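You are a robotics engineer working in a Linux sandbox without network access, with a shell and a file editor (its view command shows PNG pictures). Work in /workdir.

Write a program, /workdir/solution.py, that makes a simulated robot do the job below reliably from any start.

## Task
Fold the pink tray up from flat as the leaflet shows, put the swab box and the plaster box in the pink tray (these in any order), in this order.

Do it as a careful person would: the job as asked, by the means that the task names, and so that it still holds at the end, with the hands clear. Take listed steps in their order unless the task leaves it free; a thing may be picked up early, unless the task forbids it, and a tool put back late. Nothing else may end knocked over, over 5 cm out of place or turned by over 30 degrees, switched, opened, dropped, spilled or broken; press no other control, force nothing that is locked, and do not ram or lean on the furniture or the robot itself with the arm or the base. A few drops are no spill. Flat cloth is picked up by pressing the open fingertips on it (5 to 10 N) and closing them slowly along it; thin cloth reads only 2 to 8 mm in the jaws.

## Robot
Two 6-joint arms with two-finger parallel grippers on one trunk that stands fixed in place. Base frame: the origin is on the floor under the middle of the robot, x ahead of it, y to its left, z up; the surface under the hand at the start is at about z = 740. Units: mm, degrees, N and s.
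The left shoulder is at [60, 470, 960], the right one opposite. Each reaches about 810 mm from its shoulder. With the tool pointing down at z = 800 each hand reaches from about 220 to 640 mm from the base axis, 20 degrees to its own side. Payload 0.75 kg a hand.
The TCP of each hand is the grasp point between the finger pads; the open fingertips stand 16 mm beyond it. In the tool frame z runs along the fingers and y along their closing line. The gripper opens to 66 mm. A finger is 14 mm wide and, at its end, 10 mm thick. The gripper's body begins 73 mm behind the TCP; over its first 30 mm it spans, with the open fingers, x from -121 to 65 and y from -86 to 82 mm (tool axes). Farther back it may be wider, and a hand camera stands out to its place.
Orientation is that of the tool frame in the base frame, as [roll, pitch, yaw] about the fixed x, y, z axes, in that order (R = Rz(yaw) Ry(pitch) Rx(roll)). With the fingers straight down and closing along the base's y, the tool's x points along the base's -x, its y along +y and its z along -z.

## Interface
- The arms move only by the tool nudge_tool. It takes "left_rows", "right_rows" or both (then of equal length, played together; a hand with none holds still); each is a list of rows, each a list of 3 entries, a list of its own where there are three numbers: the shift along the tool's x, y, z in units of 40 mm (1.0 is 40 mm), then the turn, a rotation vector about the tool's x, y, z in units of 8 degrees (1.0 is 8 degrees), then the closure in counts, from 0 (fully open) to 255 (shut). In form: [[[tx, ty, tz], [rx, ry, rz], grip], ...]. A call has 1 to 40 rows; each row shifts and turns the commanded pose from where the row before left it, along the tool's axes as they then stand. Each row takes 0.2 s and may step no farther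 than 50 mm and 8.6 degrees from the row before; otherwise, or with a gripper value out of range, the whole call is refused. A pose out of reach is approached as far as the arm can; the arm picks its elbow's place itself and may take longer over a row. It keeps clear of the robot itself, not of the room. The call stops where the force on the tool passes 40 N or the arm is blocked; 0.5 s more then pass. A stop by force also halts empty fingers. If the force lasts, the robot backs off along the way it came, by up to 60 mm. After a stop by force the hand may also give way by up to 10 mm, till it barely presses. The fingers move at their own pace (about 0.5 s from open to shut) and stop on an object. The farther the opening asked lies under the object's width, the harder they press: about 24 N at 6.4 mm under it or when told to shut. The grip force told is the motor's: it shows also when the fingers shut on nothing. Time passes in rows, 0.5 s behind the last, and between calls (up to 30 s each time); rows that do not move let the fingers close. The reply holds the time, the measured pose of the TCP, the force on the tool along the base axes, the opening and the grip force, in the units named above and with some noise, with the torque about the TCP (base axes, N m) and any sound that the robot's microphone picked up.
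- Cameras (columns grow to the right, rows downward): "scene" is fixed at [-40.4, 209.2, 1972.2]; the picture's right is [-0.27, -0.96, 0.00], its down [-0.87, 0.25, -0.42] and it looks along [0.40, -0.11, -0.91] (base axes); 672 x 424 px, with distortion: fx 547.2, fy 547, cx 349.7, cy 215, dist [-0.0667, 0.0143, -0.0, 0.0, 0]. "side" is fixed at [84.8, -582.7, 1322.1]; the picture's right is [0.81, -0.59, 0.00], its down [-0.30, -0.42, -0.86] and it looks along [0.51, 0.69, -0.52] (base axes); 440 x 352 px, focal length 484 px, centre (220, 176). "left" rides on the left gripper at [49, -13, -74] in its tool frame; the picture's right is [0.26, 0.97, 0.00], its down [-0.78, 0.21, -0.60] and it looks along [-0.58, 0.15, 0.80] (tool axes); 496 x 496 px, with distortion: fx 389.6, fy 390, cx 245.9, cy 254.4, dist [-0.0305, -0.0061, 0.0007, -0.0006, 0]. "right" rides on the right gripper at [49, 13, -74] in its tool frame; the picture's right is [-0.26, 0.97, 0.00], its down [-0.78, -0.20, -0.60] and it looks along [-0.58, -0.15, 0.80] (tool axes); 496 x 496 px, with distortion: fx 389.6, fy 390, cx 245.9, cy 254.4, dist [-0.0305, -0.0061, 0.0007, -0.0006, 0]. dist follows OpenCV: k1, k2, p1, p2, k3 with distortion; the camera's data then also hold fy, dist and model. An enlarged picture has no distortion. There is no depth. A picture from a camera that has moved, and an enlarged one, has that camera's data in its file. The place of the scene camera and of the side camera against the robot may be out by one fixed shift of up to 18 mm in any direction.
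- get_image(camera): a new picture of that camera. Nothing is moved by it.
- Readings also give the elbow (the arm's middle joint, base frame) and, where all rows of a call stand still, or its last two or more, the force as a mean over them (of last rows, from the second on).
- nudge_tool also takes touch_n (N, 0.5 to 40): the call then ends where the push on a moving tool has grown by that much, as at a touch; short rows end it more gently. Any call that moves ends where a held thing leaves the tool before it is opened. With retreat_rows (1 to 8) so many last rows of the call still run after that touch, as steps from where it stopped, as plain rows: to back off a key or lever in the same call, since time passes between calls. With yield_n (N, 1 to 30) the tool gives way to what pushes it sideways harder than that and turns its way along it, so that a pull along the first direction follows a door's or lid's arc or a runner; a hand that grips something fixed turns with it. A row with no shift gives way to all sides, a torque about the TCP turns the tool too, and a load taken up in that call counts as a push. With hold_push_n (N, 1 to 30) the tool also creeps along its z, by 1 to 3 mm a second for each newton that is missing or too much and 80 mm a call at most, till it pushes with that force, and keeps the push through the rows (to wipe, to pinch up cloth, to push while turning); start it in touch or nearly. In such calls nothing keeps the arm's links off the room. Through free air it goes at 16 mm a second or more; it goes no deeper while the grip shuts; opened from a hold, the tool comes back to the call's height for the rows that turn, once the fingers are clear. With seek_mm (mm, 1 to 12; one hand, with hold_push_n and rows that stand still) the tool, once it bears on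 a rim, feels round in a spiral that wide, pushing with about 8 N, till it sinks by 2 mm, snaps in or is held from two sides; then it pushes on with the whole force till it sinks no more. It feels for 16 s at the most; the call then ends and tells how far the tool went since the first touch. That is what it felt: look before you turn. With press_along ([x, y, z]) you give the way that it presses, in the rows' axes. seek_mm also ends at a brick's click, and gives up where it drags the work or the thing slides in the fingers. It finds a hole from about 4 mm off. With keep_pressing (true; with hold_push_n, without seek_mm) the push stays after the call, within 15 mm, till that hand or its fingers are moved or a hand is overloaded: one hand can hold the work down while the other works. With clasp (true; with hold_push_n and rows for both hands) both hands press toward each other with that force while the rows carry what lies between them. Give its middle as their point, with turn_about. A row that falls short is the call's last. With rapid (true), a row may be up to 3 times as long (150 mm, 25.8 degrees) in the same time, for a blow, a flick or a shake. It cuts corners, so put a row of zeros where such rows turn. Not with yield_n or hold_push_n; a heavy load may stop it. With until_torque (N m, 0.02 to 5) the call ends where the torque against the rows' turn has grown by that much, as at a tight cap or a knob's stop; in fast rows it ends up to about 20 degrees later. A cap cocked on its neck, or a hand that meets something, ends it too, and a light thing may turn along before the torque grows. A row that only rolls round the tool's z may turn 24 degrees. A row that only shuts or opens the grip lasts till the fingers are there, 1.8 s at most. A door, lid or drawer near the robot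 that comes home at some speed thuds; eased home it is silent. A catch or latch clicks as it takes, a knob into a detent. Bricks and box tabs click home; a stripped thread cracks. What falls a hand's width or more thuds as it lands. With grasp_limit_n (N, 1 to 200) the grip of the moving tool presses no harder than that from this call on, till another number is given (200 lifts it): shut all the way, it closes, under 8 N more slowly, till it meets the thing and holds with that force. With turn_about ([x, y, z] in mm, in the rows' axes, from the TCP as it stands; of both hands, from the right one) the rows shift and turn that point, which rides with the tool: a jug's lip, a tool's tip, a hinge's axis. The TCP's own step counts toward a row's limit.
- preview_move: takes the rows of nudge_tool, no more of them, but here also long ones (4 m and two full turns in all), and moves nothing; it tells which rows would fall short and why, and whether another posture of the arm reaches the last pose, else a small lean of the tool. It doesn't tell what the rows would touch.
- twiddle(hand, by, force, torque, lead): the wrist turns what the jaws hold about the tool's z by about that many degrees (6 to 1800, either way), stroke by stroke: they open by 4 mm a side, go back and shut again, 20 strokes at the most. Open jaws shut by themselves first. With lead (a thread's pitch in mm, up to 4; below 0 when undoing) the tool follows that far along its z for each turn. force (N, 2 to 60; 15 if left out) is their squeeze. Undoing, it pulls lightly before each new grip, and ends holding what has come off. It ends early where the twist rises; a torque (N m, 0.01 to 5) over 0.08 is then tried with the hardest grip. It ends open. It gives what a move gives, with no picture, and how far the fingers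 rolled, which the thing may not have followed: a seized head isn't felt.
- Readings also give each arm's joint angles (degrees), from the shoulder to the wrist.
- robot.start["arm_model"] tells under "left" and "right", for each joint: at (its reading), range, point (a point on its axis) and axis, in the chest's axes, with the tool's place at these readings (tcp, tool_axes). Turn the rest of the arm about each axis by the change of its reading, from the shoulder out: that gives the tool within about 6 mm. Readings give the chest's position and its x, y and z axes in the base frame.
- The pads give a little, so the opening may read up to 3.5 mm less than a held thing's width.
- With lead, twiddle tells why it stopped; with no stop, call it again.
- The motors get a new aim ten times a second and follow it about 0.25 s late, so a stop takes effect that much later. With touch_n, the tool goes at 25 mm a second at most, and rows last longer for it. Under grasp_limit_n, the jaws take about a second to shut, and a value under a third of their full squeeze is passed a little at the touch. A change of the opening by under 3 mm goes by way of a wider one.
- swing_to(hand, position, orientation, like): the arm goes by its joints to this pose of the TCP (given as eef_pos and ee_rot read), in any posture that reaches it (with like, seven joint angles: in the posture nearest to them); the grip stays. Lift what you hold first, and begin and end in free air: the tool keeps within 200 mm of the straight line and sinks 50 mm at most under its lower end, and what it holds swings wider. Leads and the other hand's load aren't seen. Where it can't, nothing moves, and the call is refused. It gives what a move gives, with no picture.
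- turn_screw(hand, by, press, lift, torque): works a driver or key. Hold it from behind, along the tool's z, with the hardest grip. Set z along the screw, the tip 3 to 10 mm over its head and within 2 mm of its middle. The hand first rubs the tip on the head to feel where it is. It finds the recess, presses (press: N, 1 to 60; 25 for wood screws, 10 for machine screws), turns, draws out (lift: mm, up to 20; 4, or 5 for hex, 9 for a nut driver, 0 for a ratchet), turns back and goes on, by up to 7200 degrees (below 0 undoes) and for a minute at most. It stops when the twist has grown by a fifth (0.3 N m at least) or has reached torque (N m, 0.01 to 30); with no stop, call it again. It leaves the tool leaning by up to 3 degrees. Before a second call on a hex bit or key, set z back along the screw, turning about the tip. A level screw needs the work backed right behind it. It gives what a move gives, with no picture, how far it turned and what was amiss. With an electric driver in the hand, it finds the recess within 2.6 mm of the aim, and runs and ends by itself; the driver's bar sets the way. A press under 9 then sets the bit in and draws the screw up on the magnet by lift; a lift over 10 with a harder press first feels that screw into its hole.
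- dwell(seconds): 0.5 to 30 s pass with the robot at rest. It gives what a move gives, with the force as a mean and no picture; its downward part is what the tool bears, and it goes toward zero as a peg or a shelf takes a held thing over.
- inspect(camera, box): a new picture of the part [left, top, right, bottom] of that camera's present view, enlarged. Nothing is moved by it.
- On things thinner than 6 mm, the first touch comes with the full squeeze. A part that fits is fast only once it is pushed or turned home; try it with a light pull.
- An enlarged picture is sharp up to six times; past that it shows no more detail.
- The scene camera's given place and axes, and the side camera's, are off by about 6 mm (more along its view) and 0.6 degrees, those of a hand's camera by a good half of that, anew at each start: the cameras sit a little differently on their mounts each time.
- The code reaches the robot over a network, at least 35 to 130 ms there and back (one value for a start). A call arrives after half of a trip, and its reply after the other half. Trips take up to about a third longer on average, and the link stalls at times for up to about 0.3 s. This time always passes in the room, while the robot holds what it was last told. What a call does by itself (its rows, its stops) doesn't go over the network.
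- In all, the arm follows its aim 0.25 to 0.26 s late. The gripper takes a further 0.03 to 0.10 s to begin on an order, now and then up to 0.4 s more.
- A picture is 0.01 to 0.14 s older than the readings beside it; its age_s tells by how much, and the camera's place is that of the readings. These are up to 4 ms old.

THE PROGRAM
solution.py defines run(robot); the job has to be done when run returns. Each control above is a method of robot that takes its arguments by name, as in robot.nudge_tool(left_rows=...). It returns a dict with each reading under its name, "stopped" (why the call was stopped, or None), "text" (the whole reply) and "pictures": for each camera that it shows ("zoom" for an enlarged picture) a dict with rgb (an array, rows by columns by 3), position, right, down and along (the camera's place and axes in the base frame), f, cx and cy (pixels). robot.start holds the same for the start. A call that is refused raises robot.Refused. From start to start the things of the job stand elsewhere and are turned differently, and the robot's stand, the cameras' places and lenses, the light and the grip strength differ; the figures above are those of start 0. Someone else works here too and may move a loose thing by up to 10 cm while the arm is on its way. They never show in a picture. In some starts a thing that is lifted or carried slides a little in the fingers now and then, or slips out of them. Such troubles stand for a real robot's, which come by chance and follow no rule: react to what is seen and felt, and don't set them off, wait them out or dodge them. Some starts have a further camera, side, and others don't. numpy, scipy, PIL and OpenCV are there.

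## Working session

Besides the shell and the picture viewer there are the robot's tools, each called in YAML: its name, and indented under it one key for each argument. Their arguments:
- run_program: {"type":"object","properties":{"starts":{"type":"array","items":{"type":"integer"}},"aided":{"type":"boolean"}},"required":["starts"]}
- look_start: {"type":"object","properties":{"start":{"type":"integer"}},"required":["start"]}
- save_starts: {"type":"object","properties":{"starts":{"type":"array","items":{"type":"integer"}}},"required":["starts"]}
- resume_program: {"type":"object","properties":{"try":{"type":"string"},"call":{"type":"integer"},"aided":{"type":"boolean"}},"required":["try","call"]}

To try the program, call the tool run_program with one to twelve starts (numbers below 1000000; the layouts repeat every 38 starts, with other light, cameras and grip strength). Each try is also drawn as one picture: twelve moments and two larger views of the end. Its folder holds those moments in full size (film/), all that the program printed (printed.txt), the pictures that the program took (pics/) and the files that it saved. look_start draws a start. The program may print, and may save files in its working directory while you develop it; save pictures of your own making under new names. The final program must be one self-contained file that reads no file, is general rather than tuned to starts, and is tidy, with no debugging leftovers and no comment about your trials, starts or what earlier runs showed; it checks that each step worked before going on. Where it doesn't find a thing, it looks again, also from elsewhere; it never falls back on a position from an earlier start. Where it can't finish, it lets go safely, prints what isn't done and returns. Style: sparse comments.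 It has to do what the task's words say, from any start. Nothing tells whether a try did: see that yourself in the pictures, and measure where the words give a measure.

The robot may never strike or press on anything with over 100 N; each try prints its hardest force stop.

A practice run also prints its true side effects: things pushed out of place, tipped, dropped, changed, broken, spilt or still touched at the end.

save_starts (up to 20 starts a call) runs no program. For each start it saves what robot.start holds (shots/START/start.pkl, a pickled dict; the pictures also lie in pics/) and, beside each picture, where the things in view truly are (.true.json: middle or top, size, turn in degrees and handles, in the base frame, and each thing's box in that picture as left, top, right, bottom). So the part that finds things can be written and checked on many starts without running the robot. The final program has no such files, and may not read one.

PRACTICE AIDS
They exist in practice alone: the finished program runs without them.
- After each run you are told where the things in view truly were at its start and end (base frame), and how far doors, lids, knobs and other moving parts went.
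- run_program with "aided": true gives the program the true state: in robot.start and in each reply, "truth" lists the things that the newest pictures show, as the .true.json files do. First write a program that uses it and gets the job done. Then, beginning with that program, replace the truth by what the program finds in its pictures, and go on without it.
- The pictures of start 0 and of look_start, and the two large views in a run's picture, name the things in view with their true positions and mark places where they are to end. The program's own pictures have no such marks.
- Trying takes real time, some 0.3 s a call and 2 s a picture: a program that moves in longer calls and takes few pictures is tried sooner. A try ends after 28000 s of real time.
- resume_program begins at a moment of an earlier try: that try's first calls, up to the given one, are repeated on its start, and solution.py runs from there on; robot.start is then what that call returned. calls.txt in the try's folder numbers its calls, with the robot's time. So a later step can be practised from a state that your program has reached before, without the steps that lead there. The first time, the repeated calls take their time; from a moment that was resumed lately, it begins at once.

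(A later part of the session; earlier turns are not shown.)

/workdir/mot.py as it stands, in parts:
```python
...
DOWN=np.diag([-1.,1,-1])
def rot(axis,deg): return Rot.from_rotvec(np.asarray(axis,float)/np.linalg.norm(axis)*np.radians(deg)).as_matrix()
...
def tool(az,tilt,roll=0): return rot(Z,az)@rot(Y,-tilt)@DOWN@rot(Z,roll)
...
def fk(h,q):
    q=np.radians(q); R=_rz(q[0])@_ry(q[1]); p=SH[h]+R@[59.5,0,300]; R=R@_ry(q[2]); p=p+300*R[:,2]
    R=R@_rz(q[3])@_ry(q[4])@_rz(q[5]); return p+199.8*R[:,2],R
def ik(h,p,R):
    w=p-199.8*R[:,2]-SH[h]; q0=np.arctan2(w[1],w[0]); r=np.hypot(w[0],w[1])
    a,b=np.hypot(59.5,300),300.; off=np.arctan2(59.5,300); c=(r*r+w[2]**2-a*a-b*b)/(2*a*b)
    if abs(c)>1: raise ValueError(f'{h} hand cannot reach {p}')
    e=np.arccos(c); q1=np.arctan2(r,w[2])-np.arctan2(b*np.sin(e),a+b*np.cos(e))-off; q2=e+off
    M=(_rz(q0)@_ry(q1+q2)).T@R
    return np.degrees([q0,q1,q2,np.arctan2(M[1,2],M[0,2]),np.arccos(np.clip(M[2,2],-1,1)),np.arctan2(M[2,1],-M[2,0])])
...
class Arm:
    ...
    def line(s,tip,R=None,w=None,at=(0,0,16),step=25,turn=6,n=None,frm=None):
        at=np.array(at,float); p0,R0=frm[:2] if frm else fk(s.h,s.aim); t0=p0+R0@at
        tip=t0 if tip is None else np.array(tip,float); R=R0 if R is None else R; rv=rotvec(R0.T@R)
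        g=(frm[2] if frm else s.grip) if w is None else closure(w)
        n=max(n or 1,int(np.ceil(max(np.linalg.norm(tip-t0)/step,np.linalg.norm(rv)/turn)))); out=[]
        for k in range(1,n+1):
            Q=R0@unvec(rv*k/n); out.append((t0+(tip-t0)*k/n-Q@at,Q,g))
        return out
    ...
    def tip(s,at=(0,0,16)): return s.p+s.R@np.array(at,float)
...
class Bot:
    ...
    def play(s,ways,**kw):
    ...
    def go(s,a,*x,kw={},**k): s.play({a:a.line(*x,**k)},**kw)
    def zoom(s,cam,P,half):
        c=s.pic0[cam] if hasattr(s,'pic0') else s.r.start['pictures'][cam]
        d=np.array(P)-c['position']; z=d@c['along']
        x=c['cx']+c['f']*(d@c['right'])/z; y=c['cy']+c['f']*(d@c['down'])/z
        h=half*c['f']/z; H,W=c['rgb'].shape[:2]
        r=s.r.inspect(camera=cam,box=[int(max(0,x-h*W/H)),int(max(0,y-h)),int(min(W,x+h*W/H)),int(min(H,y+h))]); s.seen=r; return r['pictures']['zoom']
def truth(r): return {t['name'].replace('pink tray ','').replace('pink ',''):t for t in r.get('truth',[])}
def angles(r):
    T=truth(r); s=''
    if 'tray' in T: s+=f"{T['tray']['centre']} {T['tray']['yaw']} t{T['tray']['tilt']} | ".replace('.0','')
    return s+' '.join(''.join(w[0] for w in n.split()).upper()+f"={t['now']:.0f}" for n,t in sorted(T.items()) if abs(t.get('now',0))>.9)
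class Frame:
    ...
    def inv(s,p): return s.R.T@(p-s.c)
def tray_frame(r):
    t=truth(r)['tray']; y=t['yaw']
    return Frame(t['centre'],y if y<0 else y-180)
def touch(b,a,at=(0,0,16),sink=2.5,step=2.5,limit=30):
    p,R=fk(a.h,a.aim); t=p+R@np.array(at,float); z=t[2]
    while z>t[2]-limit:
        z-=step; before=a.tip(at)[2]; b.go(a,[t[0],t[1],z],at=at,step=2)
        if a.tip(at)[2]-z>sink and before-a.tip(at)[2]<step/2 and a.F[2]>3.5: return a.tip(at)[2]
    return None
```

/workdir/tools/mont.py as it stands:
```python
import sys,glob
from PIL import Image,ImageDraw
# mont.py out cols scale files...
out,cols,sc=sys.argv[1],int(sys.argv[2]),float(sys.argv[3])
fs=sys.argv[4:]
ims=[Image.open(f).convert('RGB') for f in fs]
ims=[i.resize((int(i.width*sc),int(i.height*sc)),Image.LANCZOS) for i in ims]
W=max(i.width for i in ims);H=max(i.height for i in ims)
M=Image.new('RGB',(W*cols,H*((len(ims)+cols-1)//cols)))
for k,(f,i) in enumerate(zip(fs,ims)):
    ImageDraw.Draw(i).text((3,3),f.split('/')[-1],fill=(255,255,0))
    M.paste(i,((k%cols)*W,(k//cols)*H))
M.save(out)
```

View /workdir/view/z.png

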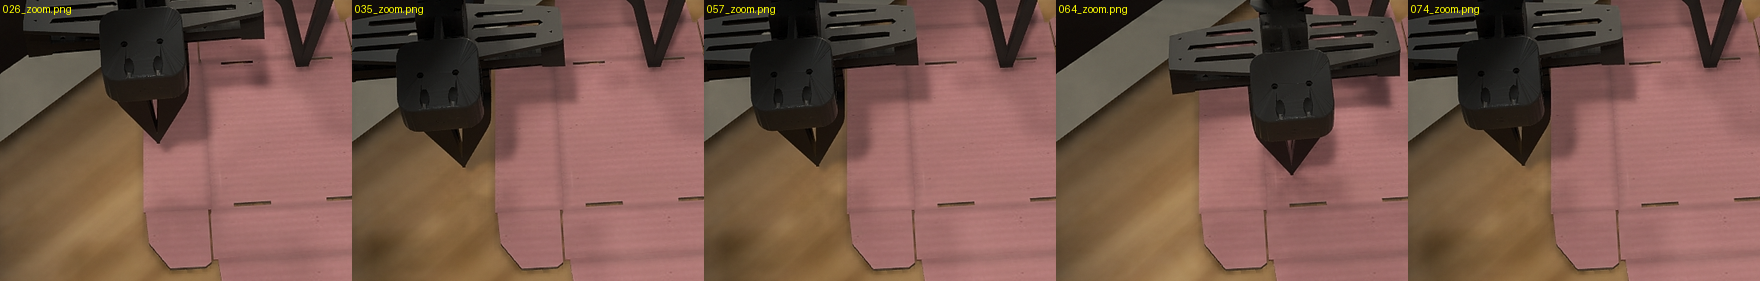

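```bash
cd /workdir; cat > solution.py <<'E'
import sys,os,pickle; sys.path.insert(0,'/workdir')
from mot import *
def run(robot):
    sys.stdout=open('log.txt','w',buffering=1)
    b=Bot(robot); L,R=b.L,b.R; F=tray_frame(robot.start)
    Rt=tool(F.yaw+90,0,90); U=55; H=10
    b.play({L:L.line(F(-50,0,60),tool(F.yaw-10,30,-90),0),R:R.line(F(U,-130,60),Rt,0)})
    b.go(L,F(-50,0,14),step=10)
    touch(b,L,sink=11); print(F.inv(L.tip()),L.F)
    F=tray_frame(b.last)
    def mv(v,z,step=3,say=True):
        b.go(R,F(U,v-H,z+z0),step=step); t=F.inv(R.tip())-[0,0,z0]
        if say: print(f'  {v:.0f},{z:.0f}: v={t[1]+H:.1f} z={t[2]:.1f} Fn={-R.F@F.R@Y:.1f} Fz={R.F[2]:.1f}',angles(b.last))
        return t[1]+H
    z0=0; mv(-120,8,10); z0=touch(b,R)-740; print('z0',z0,R.F)
    v=-120
    while v<-85:
        v+=3; e=mv(v,-1,say=v>-108)
        if v-e>8: break
    for ph in(10,20,30,45,60):
        a=np.radians(ph); mv(v+47-47*np.cos(a),47*np.sin(a))
    b.zoom('side',F(40,-70,30),100)
    def rel():
        t=F.inv(R.tip()); mv(t[1]+H-15,t[2]-z0+3,5,False); mv(-115,18,6)
        for s in(1,4): b.last=robot.dwell(seconds=s); print('   dwell',angles(b.last))
    mv(-68,36); mv(-61,34); rel()
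    b.zoom('side',F(40,-70,30),100)
    if truth(b.last)['front wall']['now']<20: return
    mv(-85,18,5,0); mv(-70,30,5,0); mv(-45,30); rel()
    mv(-85,22,5,0); mv(-70,30,5,0); mv(-45,30); mv(-35,20); rel()
    b.zoom('side',F(40,-70,30),100)
    mv(-85,22,5,0); mv(-70,30,5,0); mv(-45,30); mv(-35,20); mv(-32,8);b.zoom('side',F(40,-70,30),100);  b.last=robot.dwell(seconds=3); mv(-35,20); rel()
    b.zoom('side',F(40,-70,30),100)
    b.last=robot.dwell(seconds=30); print('   dwell',angles(b.last))
E
```

```text
(no output)
```

run_program:
  starts: [26]
  aided: true

```text
start 26: the program ran to its end; ended at 136 s after 69 calls; force stops 0; side effects: st tray is still touched; picture: runs/012_start26/film.png
truly, at the start (base frame, mm): pink tray middle [366.0, 109.0, 741.0], turned -53.0 degrees; swab box middle [545.0, 125.0, 758.0], turned -59.0 degrees; pink tray inside top [370.0, 111.0, 742.0], turned -53.0 degrees; plaster box middle [507.0, -159.0, 758.0], turned -20.0 degrees; sale burst middle [479.0, 425.0, 812.0], turned -90.0 degrees; pink tray left back ear middle [364.0, 250.0, 741.0], turned to 0.0 degrees (shut 90.0, open 0.0); pink tray back wall middle [434.0, 160.0, 741.0], turned to -0.0 degrees (shut 90.0, open 0.0); pink tray right front ear middle [369.0, -33.0, 741.0], turned to 0.0 degrees (shut 90.0, open 0.0); pink tray left outer wall middle [298.0, 200.0, 741.0], turned to 0.0 degrees (shut 90.0, open 0.0); pink tray left wall top middle [282.0, 221.0, 741.0], turned to 0.0 degrees (shut 90.0, open 0.0); pink tray left inner wall middle [267.0, 241.0, 741.0], turned to 0.0 degrees (shut 90.0, open 0.0); pink tray right wall top middle [451.0, -3.0, 741.0], turned to 0.0 degrees (shut 90.0, open 0.0); pink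 tray right inner wall middle [466.0, -24.0, 741.0], turned to 0.0 degrees (shut 90.0, open 0.0); pink tray right outer wall middle [435.0, 17.0, 741.0], turned to 0.0 degrees (shut 90.0, open 0.0); pink tray front wall middle [299.0, 58.0, 741.0], turned to 0.0 degrees (shut 90.0, open 0.0); figure two tile middle [286.0, 453.0, 776.0], turned -90.0 degrees
truly, at the end (base frame, mm): pink tray middle [380.0, 107.0, 741.0], turned -48.0 degrees; swab box middle [555.0, 136.0, 758.0], turned -56.0 degrees; pink tray inside top [383.0, 110.0, 742.0], turned -48.0 degrees; plaster box middle [507.0, -159.0, 758.0], turned -20.0 degrees; pink tray left outer wall middle [304.0, 193.0, 741.0], turned to 0.0 degrees (shut 90.0, open 0.0); pink tray front wall middle [331.0, 64.0, 764.0], turned to 81.1 degrees (shut 90.0, open 0.0); pink tray left wall top middle [287.0, 212.0, 741.0], turned to -0.0 degrees (shut 90.0, open 0.0); pink tray left front ear middle [255.0, 150.0, 763.0], turned to -1.1 degrees (shut 90.0, open 0.0); pink tray back wall middle [443.0, 163.0, 741.0], turned to 0.1 degrees (shut 90.0, open 0.0); pink tray left back ear middle [365.0, 248.0, 741.0], turned to 0.0 degrees (shut 90.0, open 0.0); pink tray right front ear middle [407.0, -22.0, 763.0], turned to -1.1 degrees (shut 90.0, open 0.0); pink tray left inner wall middle [270.0, 231.0, 741.0], turned to -0.0 degrees (shut 90.0, open 0.0); pink tray right outer wall middle [456.0, 21.0, 741.0], turned to 0.0 degrees (shut 90.0, open 0.0); pink tray right wall top middle [473.0, 2.0, 741.0], turned to -0.0 degrees (shut 90.0, open 0.0); pink tray right back ear middle [518.0, 76.0, 741.0], turned to 0.7 degrees (shut 90.0, open 0.0); pink tray right inner wall middle [490.0, -17.0, 741.0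], turned to -0.0 degrees (shut 90.0, open 0.0)
truly, parts that move: pink tray left back ear turns from 90 (shut) to 0 (open) degrees: 0 at the start, 0 to 0 on the way, 0 at the end; pink tray back wall turns from 90 (shut) to 0 (open) degrees: -0 at the start, -0 to 0.1 on the way, 0.1 at the end; pink tray right front ear turns from 90 (shut) to 0 (open) degrees: 0 at the start, -9.7 to 0.1 on the way, -1.1 at the end; pink tray left outer wall turns from 90 (shut) to 0 (open) degrees: 0 at the start, 0 to 0.2 on the way, 0 at the end; pink tray left wall top turns from 90 (shut) to 0 (open) degrees: 0 at the start, 0 to 0 on the way, -0 at the end; pink tray left inner wall turns from 90 (shut) to 0 (open) degrees: 0 at the start, 0 to 0 on the way, -0 at the end; pink tray right wall top turns from 90 (shut) to 0 (open) degrees: 0 at the start, 0 to 0 on the way, -0 at the end; pink tray right inner wall turns from 90 (shut) to 0 (open) degrees: 0 at the start, 0 to 0 on the way, -0 at the end
```

```bash
cd /workdir; d=$(ls -d runs/* | tail -1); cat $d/log.txt; python3 tools/mont.py view/z.png 5 0.8 $d/pics/*zoom.png
```

```text
[-41.4   0.9   4.7] [-8.6  8.1 19.7]
  -120,8: v=-119.0 z=7.7 Fn=-1.1 Fz=0.0 [370, 104, 741] -53 t0 | 
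z0 -1.1995126161864391 [-0.7 -3.2  9.2]
  -105,-1: v=-107.3 z=-0.3 Fn=12.4 Fz=6.1 [371, 103, 741] -53 t0 | 
  -102,-1: v=-105.5 z=-0.1 Fn=13.9 Fz=6.7 [372, 103, 741] -53 t0 | 
  -99,-1: v=-104.4 z=-0.1 Fn=17.1 Fz=7.3 [373, 104, 741] -52 t0 | 
  -96,-1: v=-103.4 z=-0.4 Fn=21.8 Fz=9.7 [374, 104, 741] -52 t0 | 
  -93,-1: v=-102.9 z=-0.3 Fn=25.5 Fz=12.7 [374, 105, 741] -52 t0 | 
  -92,8: v=-95.9 z=5.1 Fn=10.4 Fz=-1.6 [378, 108, 741] -50 t0 | FW=6
  -90,16: v=-95.4 z=8.8 Fn=8.3 Fz=-2.8 [378, 108, 741] -50 t0 | FW=11
  -87,23: v=-93.2 z=14.2 Fn=9.5 Fz=-2.5 [378, 108, 741] -49 t0 | FW=18
  -79,33: v=-82.0 z=30.3 Fn=15.0 Fz=4.9 [380, 109, 741] -49 t0 | FW=40
  -70,41: v=-68.4 z=41.7 Fn=9.9 Fz=3.8 [380, 109, 741] -49 t0 | FW=62
  -68,36: v=-63.9 z=42.4 Fn=10.7 Fz=10.8 [380, 109, 741] -49 t0 | FW=68
  -61,34: v=-55.1 z=45.0 Fn=9.7 Fz=9.7 [380, 109, 741] -49 t0 | FW=80
  -115,18: v=-114.7 z=14.9 Fn=-6.1 Fz=-1.7 [380, 109, 741] -49 t0 | FW=38
   dwell [380, 108, 741] -49 t0 | FW=38
   dwell [380, 108, 741] -49 t0 | FW=38
  -45,30: v=-46.2 z=31.3 Fn=10.3 Fz=3.3 [380, 108, 741] -49 t0 | FW=94
  -115,18: v=-114.3 z=15.0 Fn=-5.4 Fz=-1.8 [380, 108, 741] -49 t0 | FW=45
   dwell [380, 108, 741] -49 t0 | FW=45
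   dwell [380, 108, 741] -49 t0 | FW=45
  -45,30: v=-46.0 z=31.6 Fn=9.1 Fz=2.5 [380, 108, 741] -49 t0 | FW=94
  -35,20: v=-32.6 z=25.6 Fn=7.4 Fz=3.6 [380, 108, 741] -49 t0 | FW=122
  -115,18: v=-113.6 z=16.1 Fn=-4.3 Fz=-2.0 [380, 108, 741] -49 t0 | FW=61
   dwell [380, 108, 741] -49 t0 | FW=61
   dwell [380, 108, 741] -49 t0 | FW=61
  -45,30: v=-45.0 z=31.4 Fn=9.2 Fz=1.5 [380, 108, 741] -49 t0 | FW=97
  -35,20: v=-32.7 z=25.1 Fn=8.7 Fz=4.0 [380, 108, 741] -49 t0 | FW=123
  -32,8: v=-28.1 z=16.8 Fn=10.3 Fz=7.3 [380, 108, 741] -49 t0 | FW=140 LFE=-3 RFE=-3
  -35,20: v=-35.5 z=18.8 Fn=-8.0 Fz=0.7 [380, 107, 741] -49 t0 | FW=126 LFE=-1 RFE=-1
  -115,18: v=-114.2 z=16.1 Fn=-5.1 Fz=-1.5 [380, 107, 741] -49 t0 | FW=81 LFE=-1 RFE=-1
   dwell [380, 107, 741] -49 t0 | FW=81 LFE=-1 RFE=-1
   dwell [380, 107, 741] -49 t0 | FW=81 LFE=-1 RFE=-1
   dwell [380, 107, 741] -48 t0 | FW=81 LFE=-1 RFE=-1
```

View /workdir/view/z.png

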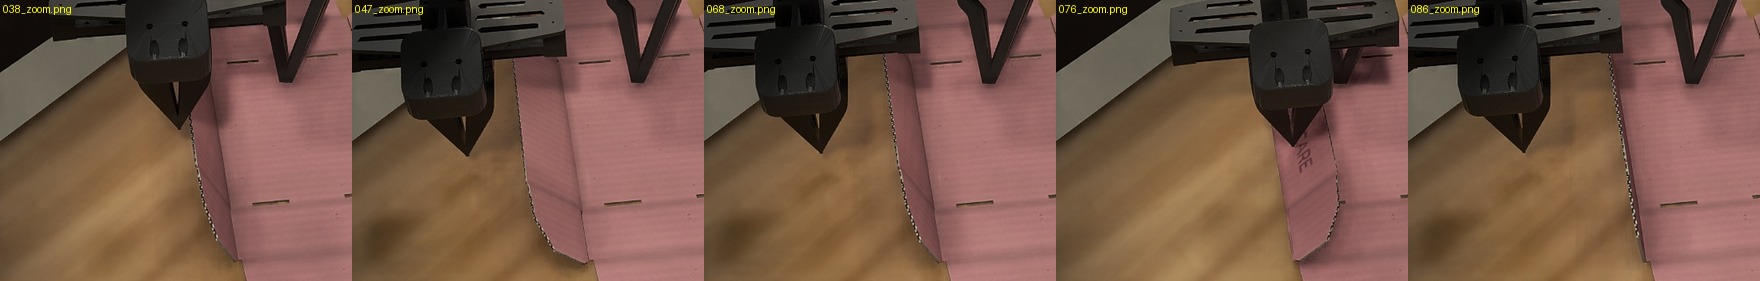

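```bash
cd /workdir
cat > solution.py <<'E'
import sys,os,pickle; sys.path.insert(0,'/workdir')
from mot import *
def run(robot):
    sys.stdout=open('log.txt','w',buffering=1)
    b=Bot(robot); L,R=b.L,b.R; F=tray_frame(robot.start); rng=np.random.default_rng(2); rec=[]
    park={L:[300,430,980],R:[300,-430,980]}
    b.play({a:a.line(park[a],DOWN,66) for a in park})
    sc=b.zoom('scene',F(0,0,0),170); tr=b.seen['truth']
    for a,s in((L,1),(R,-1)):
        V=[]
        while len(V)<22:
            roll=rng.uniform(-10,170); Rt=tool(-s*rng.uniform(50,120),rng.uniform(0,35))@rot(Z,-s*roll)
            al=Rt@np.array([-.35,s*.1,.93]); tgt=F(rng.uniform(-130,130),rng.uniform(-70,70),0)
            cam=tgt-al*rng.uniform(190,380); p=cam-Rt@[49,-13*s,-74]
            pts=p+np.array([[0,33,16],[0,-33,16],[0,86,-73],[0,-86,-73],[-121,0,-90],[65,0,-73]])@Rt.T
            if pts[:,2].min()<800 or pts[2:,2].min()<885 or pts[:,0].max()>560 or pts[:,0].min()<190: continue
            try: q=ik(a.h,p,Rt)
            except ValueError: continue
            if q[2]<35 or abs(q[5])>155 or q[4]<18 or abs(q[3])>100 or q[1]>62: continue
            V.append((q[5],p,Rt))
        for _,p,Rt in sorted(V,key=lambda v:v[0]):
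            p0,R0=fk(a.h,a.aim); q0=a.aim; q1=ik(a.h,p,Rt); n=int(max(abs(q1-q0).max()/4,np.linalg.norm(p-p0)/20,2))
            b.play({a:[(*fk(a.h,q0+(q1-q0)*k/n),0) for k in range(1,n+1)]+[(p,Rt,0)]*2})
            r=robot.get_image(camera=a.h); rec.append((a.h,a.q,a.lean,r['pictures'][a.h],a.width))
        b.go(a,fk(a.h,a.aim)[0]+[0,0,60],at=(0,0,0)); b.go(a,park[a],DOWN)
    pickle.dump((rec,sc,tr,L.log,R.log),open('rec.pkl','wb'))
E
```

```text
(no output)
```

run_program:
  starts: [13,9,24]
  aided: true

```text
start 13: the program crashed; ended at 48 s after 35 calls; force stops 0; side effects: none; picture: runs/013_start13/film.png
truly, at the start (base frame, mm): pink tray middle [369.0, 39.0, 741.0], turned -67.0 degrees; swab box middle [544.0, 183.0, 758.0], turned -110.0 degrees; pink tray inside top [373.0, 40.0, 742.0], turned -67.0 degrees; plaster box middle [522.0, -125.0, 759.0], turned -160.0 degrees; pink tray right front ear middle [338.0, -99.0, 741.0], turned to -0.0 degrees (shut 90.0, open 0.0); pink tray left back ear middle [401.0, 177.0, 741.0], turned to 0.0 degrees (shut 90.0, open 0.0); pink tray left wall top middle [315.0, 168.0, 741.0], turned to 0.0 degrees (shut 90.0, open 0.0); pink tray left inner wall middle [305.0, 192.0, 741.0], turned to 0.0 degrees (shut 90.0, open 0.0); pink tray left outer wall middle [325.0, 144.0, 741.0], turned to 0.0 degrees (shut 90.0, open 0.0); pink tray right outer wall middle [414.0, -67.0, 741.0], turned to -0.0 degrees (shut 90.0, open 0.0); pink tray right wall top middle [424.0, -90.0, 741.0], turned to -0.0 degrees (shut 90.0, open 0.0); pink tray right inner wall middle [434.0, -114.0, 741.0], turned to -0.0 degrees (shut 90.0, open 0.0); pink tray front wall middle [292.0, 6.0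, 741.0], turned to -0.0 degrees (shut 90.0, open 0.0); pink tray back wall middle [447.0, 72.0, 741.0], turned to 0.0 degrees (shut 90.0, open 0.0); sale burst middle [480.0, 425.0, 812.0], turned -90.0 degrees; pink tray left front ear middle [248.0, 113.0, 741.0], turned to -0.0 degrees (shut 90.0, open 0.0)
truly, at the end (base frame, mm): pink tray middle [369.0, 39.0, 741.0], turned -67.0 degrees; swab box middle [544.0, 183.0, 758.0], turned -110.0 degrees; pink tray inside top [373.0, 40.0, 742.0], turned -67.0 degrees; plaster box middle [522.0, -125.0, 759.0], turned -160.0 degrees; pink tray left wall top middle [315.0, 168.0, 741.0], turned to 0.0 degrees (shut 90.0, open 0.0); pink tray left outer wall middle [325.0, 144.0, 741.0], turned to 0.0 degrees (shut 90.0, open 0.0); pink tray left back ear middle [401.0, 177.0, 741.0], turned to 0.0 degrees (shut 90.0, open 0.0); pink tray left inner wall middle [305.0, 192.0, 741.0], turned to 0.0 degrees (shut 90.0, open 0.0); pink tray left front ear middle [248.0, 113.0, 741.0], turned to -0.0 degrees (shut 90.0, open 0.0); pink tray back wall middle [447.0, 72.0, 741.0], turned to 0.0 degrees (shut 90.0, open 0.0); yellow lane ticket middle [287.0, -402.0, 766.0], turned -90.0 degrees; black lane ticket middle [287.0, -478.0, 766.0], turned -90.0 degrees; yellow travel pack middle [422.0, -435.0, 776.0], turned -85.0 degrees; pink tray front wall middle [292.0, 6.0, 741.0], turned to -0.0 degrees (shut 90.0, open 0.0); black travel pack middle [427.0, -320.0, 776.0], turned 94.0 degrees; sale burst middle [480.0, 425.0, 812.0], turned -90.0 degrees
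truly, parts that move: pink tray right front ear turns from 90 (shut) to 0 (open) degrees: -0 at the start, -0 to -0 on the way, -0 at the end; pink tray left back ear turns from 90 (shut) to 0 (open) degrees: 0 at the start, 0 to 0 on the way, 0 at the end; pink tray left wall top turns from 90 (shut) to 0 (open) degrees: 0 at the start, 0 to 0 on the way, 0 at the end; pink tray left inner wall turns from 90 (shut) to 0 (open) degrees: 0 at the start, 0 to 0 on the way, 0 at the end; pink tray left outer wall turns from 90 (shut) to 0 (open) degrees: 0 at the start, 0 to 0 on the way, 0 at the end; pink tray right outer wall turns from 90 (shut) to 0 (open) degrees: -0 at the start, -0 to -0 on the way, -0 at the end; pink tray right wall top turns from 90 (shut) to 0 (open) degrees: -0 at the start, -0 to -0 on the way, -0 at the end; pink tray right inner wall turns from 90 (shut) to 0 (open) degrees: -0 at the start, -0 to -0 on the way, -0 at the end
Traceback (most recent call last):
  File "solution.py", line 23, in run
    b.play({a:[(*fk(a.h,q0+(q1-q0)*k/n),0) for k in range(1,n+1)]+[(p,Rt,0)]*2})
    ~~~~~~^^^^^^^^^^^^^^^^^^^^^^^^^^^^^^^^^^^^^^^^^^^^^^^^^^^^^^^^^^^^^^^^^^^^^^
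  File "/workdir/mot.py", line 55, in play
    s.last=s.r.nudge_tool(**{a.h+'_rows':a.rows((w+[w[-1]]*(n-len(w)))[i:i+40]) for a,w in ways.items()},**kw)
           ~~~~~~~~~~~~~~^^^^^^^^^^^^^^^^^^^^^^^^^^^^^^^^^^^^^^^^^^^^^^^^^^^^^^^^^^^^^^^^^^^^^^^^^^^^^^^^^^^^^
Refused: row 1 steps farther than a row can; nothing moved

start 9: the program ran to its end; ended at 134 s after 94 calls; force stops 0; side effects: none; picture: runs/013_start9/film.png
truly, at the start (base frame, mm): pink tray middle [388.0, -63.0, 741.0], turned -84.0 degrees; swab box middle [555.0, 19.0, 758.0], turned -125.0 degrees; pink tray inside top [392.0, -63.0, 742.0], turned -84.0 degrees; plaster box middle [556.0, -103.0, 758.0], turned -127.0 degrees; sale burst middle [480.0, 225.0, 812.0], turned -90.0 degrees; pink tray right outer wall middle [400.0, -177.0, 741.0], turned to 0.0 degrees (shut 90.0, open 0.0); pink tray right wall top middle [403.0, -203.0, 741.0], turned to 0.0 degrees (shut 90.0, open 0.0); pink tray right inner wall middle [405.0, -228.0, 741.0], turned to 0.0 degrees (shut 90.0, open 0.0); pink tray right front ear middle [317.0, -187.0, 741.0], turned to 0.0 degrees (shut 90.0, open 0.0); pink tray left inner wall middle [370.0, 101.0, 741.0], turned to 0.0 degrees (shut 90.0, open 0.0); pink tray left wall top middle [373.0, 76.0, 741.0], turned to 0.0 degrees (shut 90.0, open 0.0); pink tray right back ear middle [482.0, -169.0, 741.0], turned to 0.0 degrees (shut 90.0, open 0.0); pink tray left outer wall middle [375.0, 51.0, 741.0], turned to 0.0 degrees (shut 90.0, open 0.0); pink tray left front ear middle [293.0, 42.0, 741.0], turned to 0.0 degrees (shut 90.0, open 0.0); figure two tile middle [287.0, 252.0, 776.0], turned -90.0 degrees; pink tray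 front wall middle [303.0, -72.0, 741.0], turned to 0.0 degrees (shut 90.0, open 0.0)
truly, at the end (base frame, mm): pink tray middle [388.0, -63.0, 741.0], turned -84.0 degrees; swab box middle [555.0, 19.0, 758.0], turned -125.0 degrees; pink tray inside top [392.0, -63.0, 742.0], turned -84.0 degrees; plaster box middle [556.0, -103.0, 758.0], turned -127.0 degrees; figure zero tile middle [287.0, 387.0, 776.0], turned -90.0 degrees; figure seven tile middle [287.0, 319.0, 776.0], turned -90.0 degrees; figure rail middle [392.0, 420.0, 759.0], turned -88.0 degrees; black travel pack middle [427.0, -520.0, 776.0], turned 94.0 degrees; figure two tile middle [287.0, 252.0, 776.0], turned -90.0 degrees; yellow lane ticket middle [287.0, -602.0, 766.0], turned -90.0 degrees; sale burst middle [480.0, 225.0, 812.0], turned -90.0 degrees; yellow travel pack middle [422.0, -635.0, 776.0], turned -85.0 degrees; sign foot middle [507.0, 420.0, 754.0], turned -90.0 degrees; white travel pack middle [532.0, -520.0, 776.0], turned -87.0 degrees; black lane ticket middle [287.0, -678.0, 766.0], turned -90.0 degrees; pink tray right inner wall middle [405.0, -228.0, 741.0], turned to 0.0 degrees (shut 90.0, open 0.0)
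truly, parts that move: pink tray right outer wall turns from 90 (shut) to 0 (open) degrees: 0 at the start, 0 to 0 on the way, 0 at the end; pink tray right wall top turns from 90 (shut) to 0 (open) degrees: 0 at the start, 0 to 0 on the way, 0 at the end; pink tray right inner wall turns from 90 (shut) to 0 (open) degrees: 0 at the start, 0 to 0 on the way, 0 at the end; pink tray right front ear turns from 90 (shut) to 0 (open) degrees: 0 at the start, 0 to 0 on the way, 0 at the end; pink tray left inner wall turns from 90 (shut) to 0 (open) degrees: 0 at the start, 0 to 0 on the way, 0 at the end; pink tray left wall top turns from 90 (shut) to 0 (open) degrees: 0 at the start, 0 to 0 on the way, 0 at the end; pink tray right back ear turns from 90 (shut) to 0 (open) degrees: 0 at the start, 0 to 0 on the way, 0 at the end; pink tray left outer wall turns from 90 (shut) to 0 (open) degrees: 0 at the start, 0 to 0 on the way, 0 at the end

start 24: the program ran to its end; ended at 125 s after 94 calls; force stops 0; side effects: none; picture: runs/013_start24/film.png
truly, at the start (base frame, mm): pink tray middle [382.0, 10.0, 741.0], turned -110.0 degrees; swab box middle [553.0, 126.0, 759.0], turned 99.0 degrees; pink tray inside top [386.0, 8.0, 742.0], turned -110.0 degrees; plaster box middle [550.0, -156.0, 758.0], turned 138.0 degrees; black travel pack middle [427.0, -320.0, 776.0], turned 94.0 degrees; pink tray right back ear middle [421.0, -127.0, 741.0], turned to 0.0 degrees (shut 90.0, open 0.0); pink tray right inner wall middle [326.0, -146.0, 741.0], turned to 0.0 degrees (shut 90.0, open 0.0); pink tray right wall top middle [334.0, -122.0, 741.0], turned to 0.0 degrees (shut 90.0, open 0.0); white travel pack middle [532.0, -320.0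, 776.0], turned -87.0 degrees; pink tray right outer wall middle [343.0, -98.0, 741.0], turned to 0.0 degrees (shut 90.0, open 0.0); pink tray left front ear middle [343.0, 146.0, 741.0], turned to 0.0 degrees (shut 90.0, open 0.0); pink tray left inner wall middle [438.0, 165.0, 741.0], turned to 0.0 degrees (shut 90.0, open 0.0); pink tray left wall top middle [430.0, 142.0, 741.0], turned to 0.0 degrees (shut 90.0, open 0.0); pink tray left outer wall middle [421.0, 117.0, 741.0], turned to 0.0 degrees (shut 90.0, open 0.0); pink tray right front ear middle [265.0, -70.0, 741.0], turned to 0.0 degrees (shut 90.0, open 0.0); pink tray back wall middle [462.0, -19.0, 741.0], turned to -0.0 degrees (shut 90.0, open 0.0)
truly, at the end (base frame, mm): pink tray middle [382.0, 10.0, 741.0], turned -110.0 degrees; swab box middle [553.0, 126.0, 759.0], turned 99.0 degrees; pink tray inside top [386.0, 8.0, 742.0], turned -110.0 degrees; plaster box middle [550.0, -156.0, 758.0], turned 138.0 degrees; figure two tile middle [286.0, 453.0, 776.0], turned -90.0 degrees; yellow lane ticket middle [287.0, -402.0, 766.0], turned -90.0 degrees; black lane ticket middle [287.0, -477.0, 766.0], turned -90.0 degrees; figure seven tile middle [286.0, 520.0, 776.0], turned -90.0 degrees; sale burst middle [479.0, 425.0, 812.0], turned -90.0 degrees; yellow travel pack middle [422.0, -435.0, 776.0], turned -85.0 degrees; figure zero tile middle [286.0, 587.0, 776.0], turned -90.0 degrees; black travel pack middle [427.0, -320.0, 776.0], turned 94.0 degrees; blue travel pack middle [527.0, -435.0, 776.0], turned -94.0 degrees; figure rail middle [392.0, 620.0, 759.0], turned -88.0 degrees; white travel pack middle [532.0, -320.0, 776.0], turned -87.0 degrees; sign foot middle [507.0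, 620.0, 754.0], turned -90.0 degrees
truly, parts that move: pink tray right back ear turns from 90 (shut) to 0 (open) degrees: 0 at the start, 0 to 0 on the way, 0 at the end; pink tray right inner wall turns from 90 (shut) to 0 (open) degrees: 0 at the start, 0 to 0 on the way, 0 at the end; pink tray right wall top turns from 90 (shut) to 0 (open) degrees: 0 at the start, 0 to 0 on the way, 0 at the end; pink tray right outer wall turns from 90 (shut) to 0 (open) degrees: 0 at the start, 0 to 0 on the way, 0 at the end; pink tray left front ear turns from 90 (shut) to 0 (open) degrees: 0 at the start, 0 to 0 on the way, 0 at the end; pink tray left inner wall turns from 90 (shut) to 0 (open) degrees: 0 at the start, 0 to 0 on the way, 0 at the end; pink tray left wall top turns from 90 (shut) to 0 (open) degrees: 0 at the start, 0 to 0 on the way, 0 at the end; pink tray left outer wall turns from 90 (shut) to 0 (open) degrees: 0 at the start, 0 to 0 on the way, 0 at the end
```

```bash
cd /workdir; ls; cat mot.py; nproc; free -g
```

```text
__pycache__
lib0.py
mot.py
pics
runs
shots
solution.py
start0
tools
view
vis0.py
import numpy as np
from scipy.spatial.transform import Rotation as Rot
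np.set_printoptions(precision=1, suppress=True, linewidth=170)
X,Y,Z=np.eye(3)
DOWN=np.diag([-1.,1,-1])
def rot(axis,deg): return Rot.from_rotvec(np.asarray(axis,float)/np.linalg.norm(axis)*np.radians(deg)).as_matrix()
def rotvec(R): return np.degrees(Rot.from_matrix(R).as_rotvec())
def unvec(v): return Rot.from_rotvec(np.radians(v)).as_matrix()
def rpy(a): return Rot.from_euler('xyz',a,degrees=True).as_matrix()
def tool(az,tilt,roll=0): return rot(Z,az)@rot(Y,-tilt)@DOWN@rot(Z,roll)
def _rz(a): c,s=np.cos(a),np.sin(a); return np.array([[c,-s,0],[s,c,0],[0,0,1]])
def _ry(a): c,s=np.cos(a),np.sin(a); return np.array([[c,0,s],[0,1,0],[-s,0,c]])
SH={'left':np.array([60.,470,960]),'right':np.array([60.,-470,960])}
def fk(h,q):
    q=np.radians(q); R=_rz(q[0])@_ry(q[1]); p=SH[h]+R@[59.5,0,300]; R=R@_ry(q[2]); p=p+300*R[:,2]
    R=R@_rz(q[3])@_ry(q[4])@_rz(q[5]); return p+199.8*R[:,2],R
def ik(h,p,R):
    w=p-199.8*R[:,2]-SH[h]; q0=np.arctan2(w[1],w[0]); r=np.hypot(w[0],w[1])
    a,b=np.hypot(59.5,300),300.; off=np.arctan2(59.5,300); c=(r*r+w[2]**2-a*a-b*b)/(2*a*b)
    if abs(c)>1: raise ValueError(f'{h} hand cannot reach {p}')
    e=np.arccos(c); q1=np.arctan2(r,w[2])-np.arctan2(b*np.sin(e),a+b*np.cos(e))-off; q2=e+off
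    M=(_rz(q0)@_ry(q1+q2)).T@R
    return np.degrees([q0,q1,q2,np.arctan2(M[1,2],M[0,2]),np.arccos(np.clip(M[2,2],-1,1)),np.arctan2(M[2,1],-M[2,0])])
def closure(w): return int(round(np.clip(255*(1-w/66),0,255)))
class Arm:
    def __init__(s,h,r):
        s.h=h; s.read(r); s.cmd=s.q.copy(); s.aim=s.q.copy(); s.lean=np.zeros(6)
        s.bias=np.array([0,-.4,0,0,0,0.]); s.play=np.array([.15,1.1,.5,.35,.3,.25]); s.grip=closure(s.width); s.log=[]
    def read(s,r):
        h=s.h; s.p=np.array(r[h+'_eef_pos'],float); s.R=rpy(r[h+'_ee_rot']); s.q=ik(h,s.p,s.R); s.F=np.array(r[h+'_contact_force']); s.width=r[h+'_width']
    def line(s,tip,R=None,w=None,at=(0,0,16),step=25,turn=6,n=None,frm=None):
        at=np.array(at,float); p0,R0=frm[:2] if frm else fk(s.h,s.aim); t0=p0+R0@at
        tip=t0 if tip is None else np.array(tip,float); R=R0 if R is None else R; rv=rotvec(R0.T@R)
        g=(frm[2] if frm else s.grip) if w is None else closure(w)
        n=max(n or 1,int(np.ceil(max(np.linalg.norm(tip-t0)/step,np.linalg.norm(rv)/turn)))); out=[]
        for k in range(1,n+1):
            Q=R0@unvec(rv*k/n); out.append((t0+(tip-t0)*k/n-Q@at,Q,g))
        return out
    def rows(s,way):
        out=[]
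        for p,R,g in way:
            q=ik(s.h,p,R); s.lean=np.clip(s.lean+(q-s.aim)/.1,-1,1); s.aim=q; c=q+s.bias+s.play*s.lean
            (p0,R0),(p1,R1)=fk(s.h,s.cmd),fk(s.h,c); s.cmd=c; s.grip=g
            out.append([(R0.T@(p1-p0)/40).tolist(),(rotvec(R0.T@R1)/8).tolist(),g])
        return out
    def tip(s,at=(0,0,16)): return s.p+s.R@np.array(at,float)
KEYS=('time','left_','right_','chest','left joints','right joints')
class Bot:
    def __init__(s,robot):
        s.r=robot; s.last=robot.start; s.L=Arm('left',s.last); s.R=Arm('right',s.last)
    def play(s,ways,**kw):
        n=max(map(len,ways.values()))
        for i in range(0,n,40):
            q0={a:a.q for a in ways}
            s.last=s.r.nudge_tool(**{a.h+'_rows':a.rows((w+[w[-1]]*(n-len(w)))[i:i+40]) for a,w in ways.items()},**kw)
            s.L.read(s.last); s.R.read(s.last)
            for a in ways: a.log.append((a.cmd,a.q,a.q-q0[a],a.lean,a.F))
            ex=' / '.join(l for l in s.last['text'].split('\n') if not l.startswith(KEYS))
            if ex or s.last['stopped']: print('TEXT',ex,s.last['stopped'])
    def go(s,a,*x,kw={},**k): s.play({a:a.line(*x,**k)},**kw)
    def zoom(s,cam,P,half):
        c=s.pic0[cam] if hasattr(s,'pic0') else s.r.start['pictures'][cam]
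        d=np.array(P)-c['position']; z=d@c['along']
        x=c['cx']+c['f']*(d@c['right'])/z; y=c['cy']+c['f']*(d@c['down'])/z
        h=half*c['f']/z; H,W=c['rgb'].shape[:2]
        r=s.r.inspect(camera=cam,box=[int(max(0,x-h*W/H)),int(max(0,y-h)),int(min(W,x+h*W/H)),int(min(H,y+h))]); s.seen=r; return r['pictures']['zoom']
def truth(r): return {t['name'].replace('pink tray ','').replace('pink ',''):t for t in r.get('truth',[])}
def angles(r):
    T=truth(r); s=''
    if 'tray' in T: s+=f"{T['tray']['centre']} {T['tray']['yaw']} t{T['tray']['tilt']} | ".replace('.0','')
    return s+' '.join(''.join(w[0] for w in n.split()).upper()+f"={t['now']:.0f}" for n,t in sorted(T.items()) if abs(t.get('now',0))>.9)
class Frame:
    def __init__(s,c,yaw): s.c=np.array([c[0],c[1],740.]); s.yaw=yaw; s.R=rot(Z,yaw)
    def __call__(s,u,v,z): return s.c+s.R@np.array([u,v,z],float)
    def inv(s,p): return s.R.T@(p-s.c)
def tray_frame(r):
    t=truth(r)['tray']; y=t['yaw']
    return Frame(t['centre'],y if y<0 else y-180)
def touch(b,a,at=(0,0,16),sink=2.5,step=2.5,limit=30):
    p,R=fk(a.h,a.aim); t=p+R@np.array(at,float); z=t[2]
    while z>t[2]-limit:
        z-=step; before=a.tip(at)[2]; b.go(a,[t[0],t[1],z],at=at,step=2)
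        if a.tip(at)[2]-z>sink and before-a.tip(at)[2]<step/2 and a.F[2]>3.5: return a.tip(at)[2]
    return None
2
               total        used        free      shared  buff/cache   available
Mem:               3           0           3           0           0           3
Swap:              0           0           0
```

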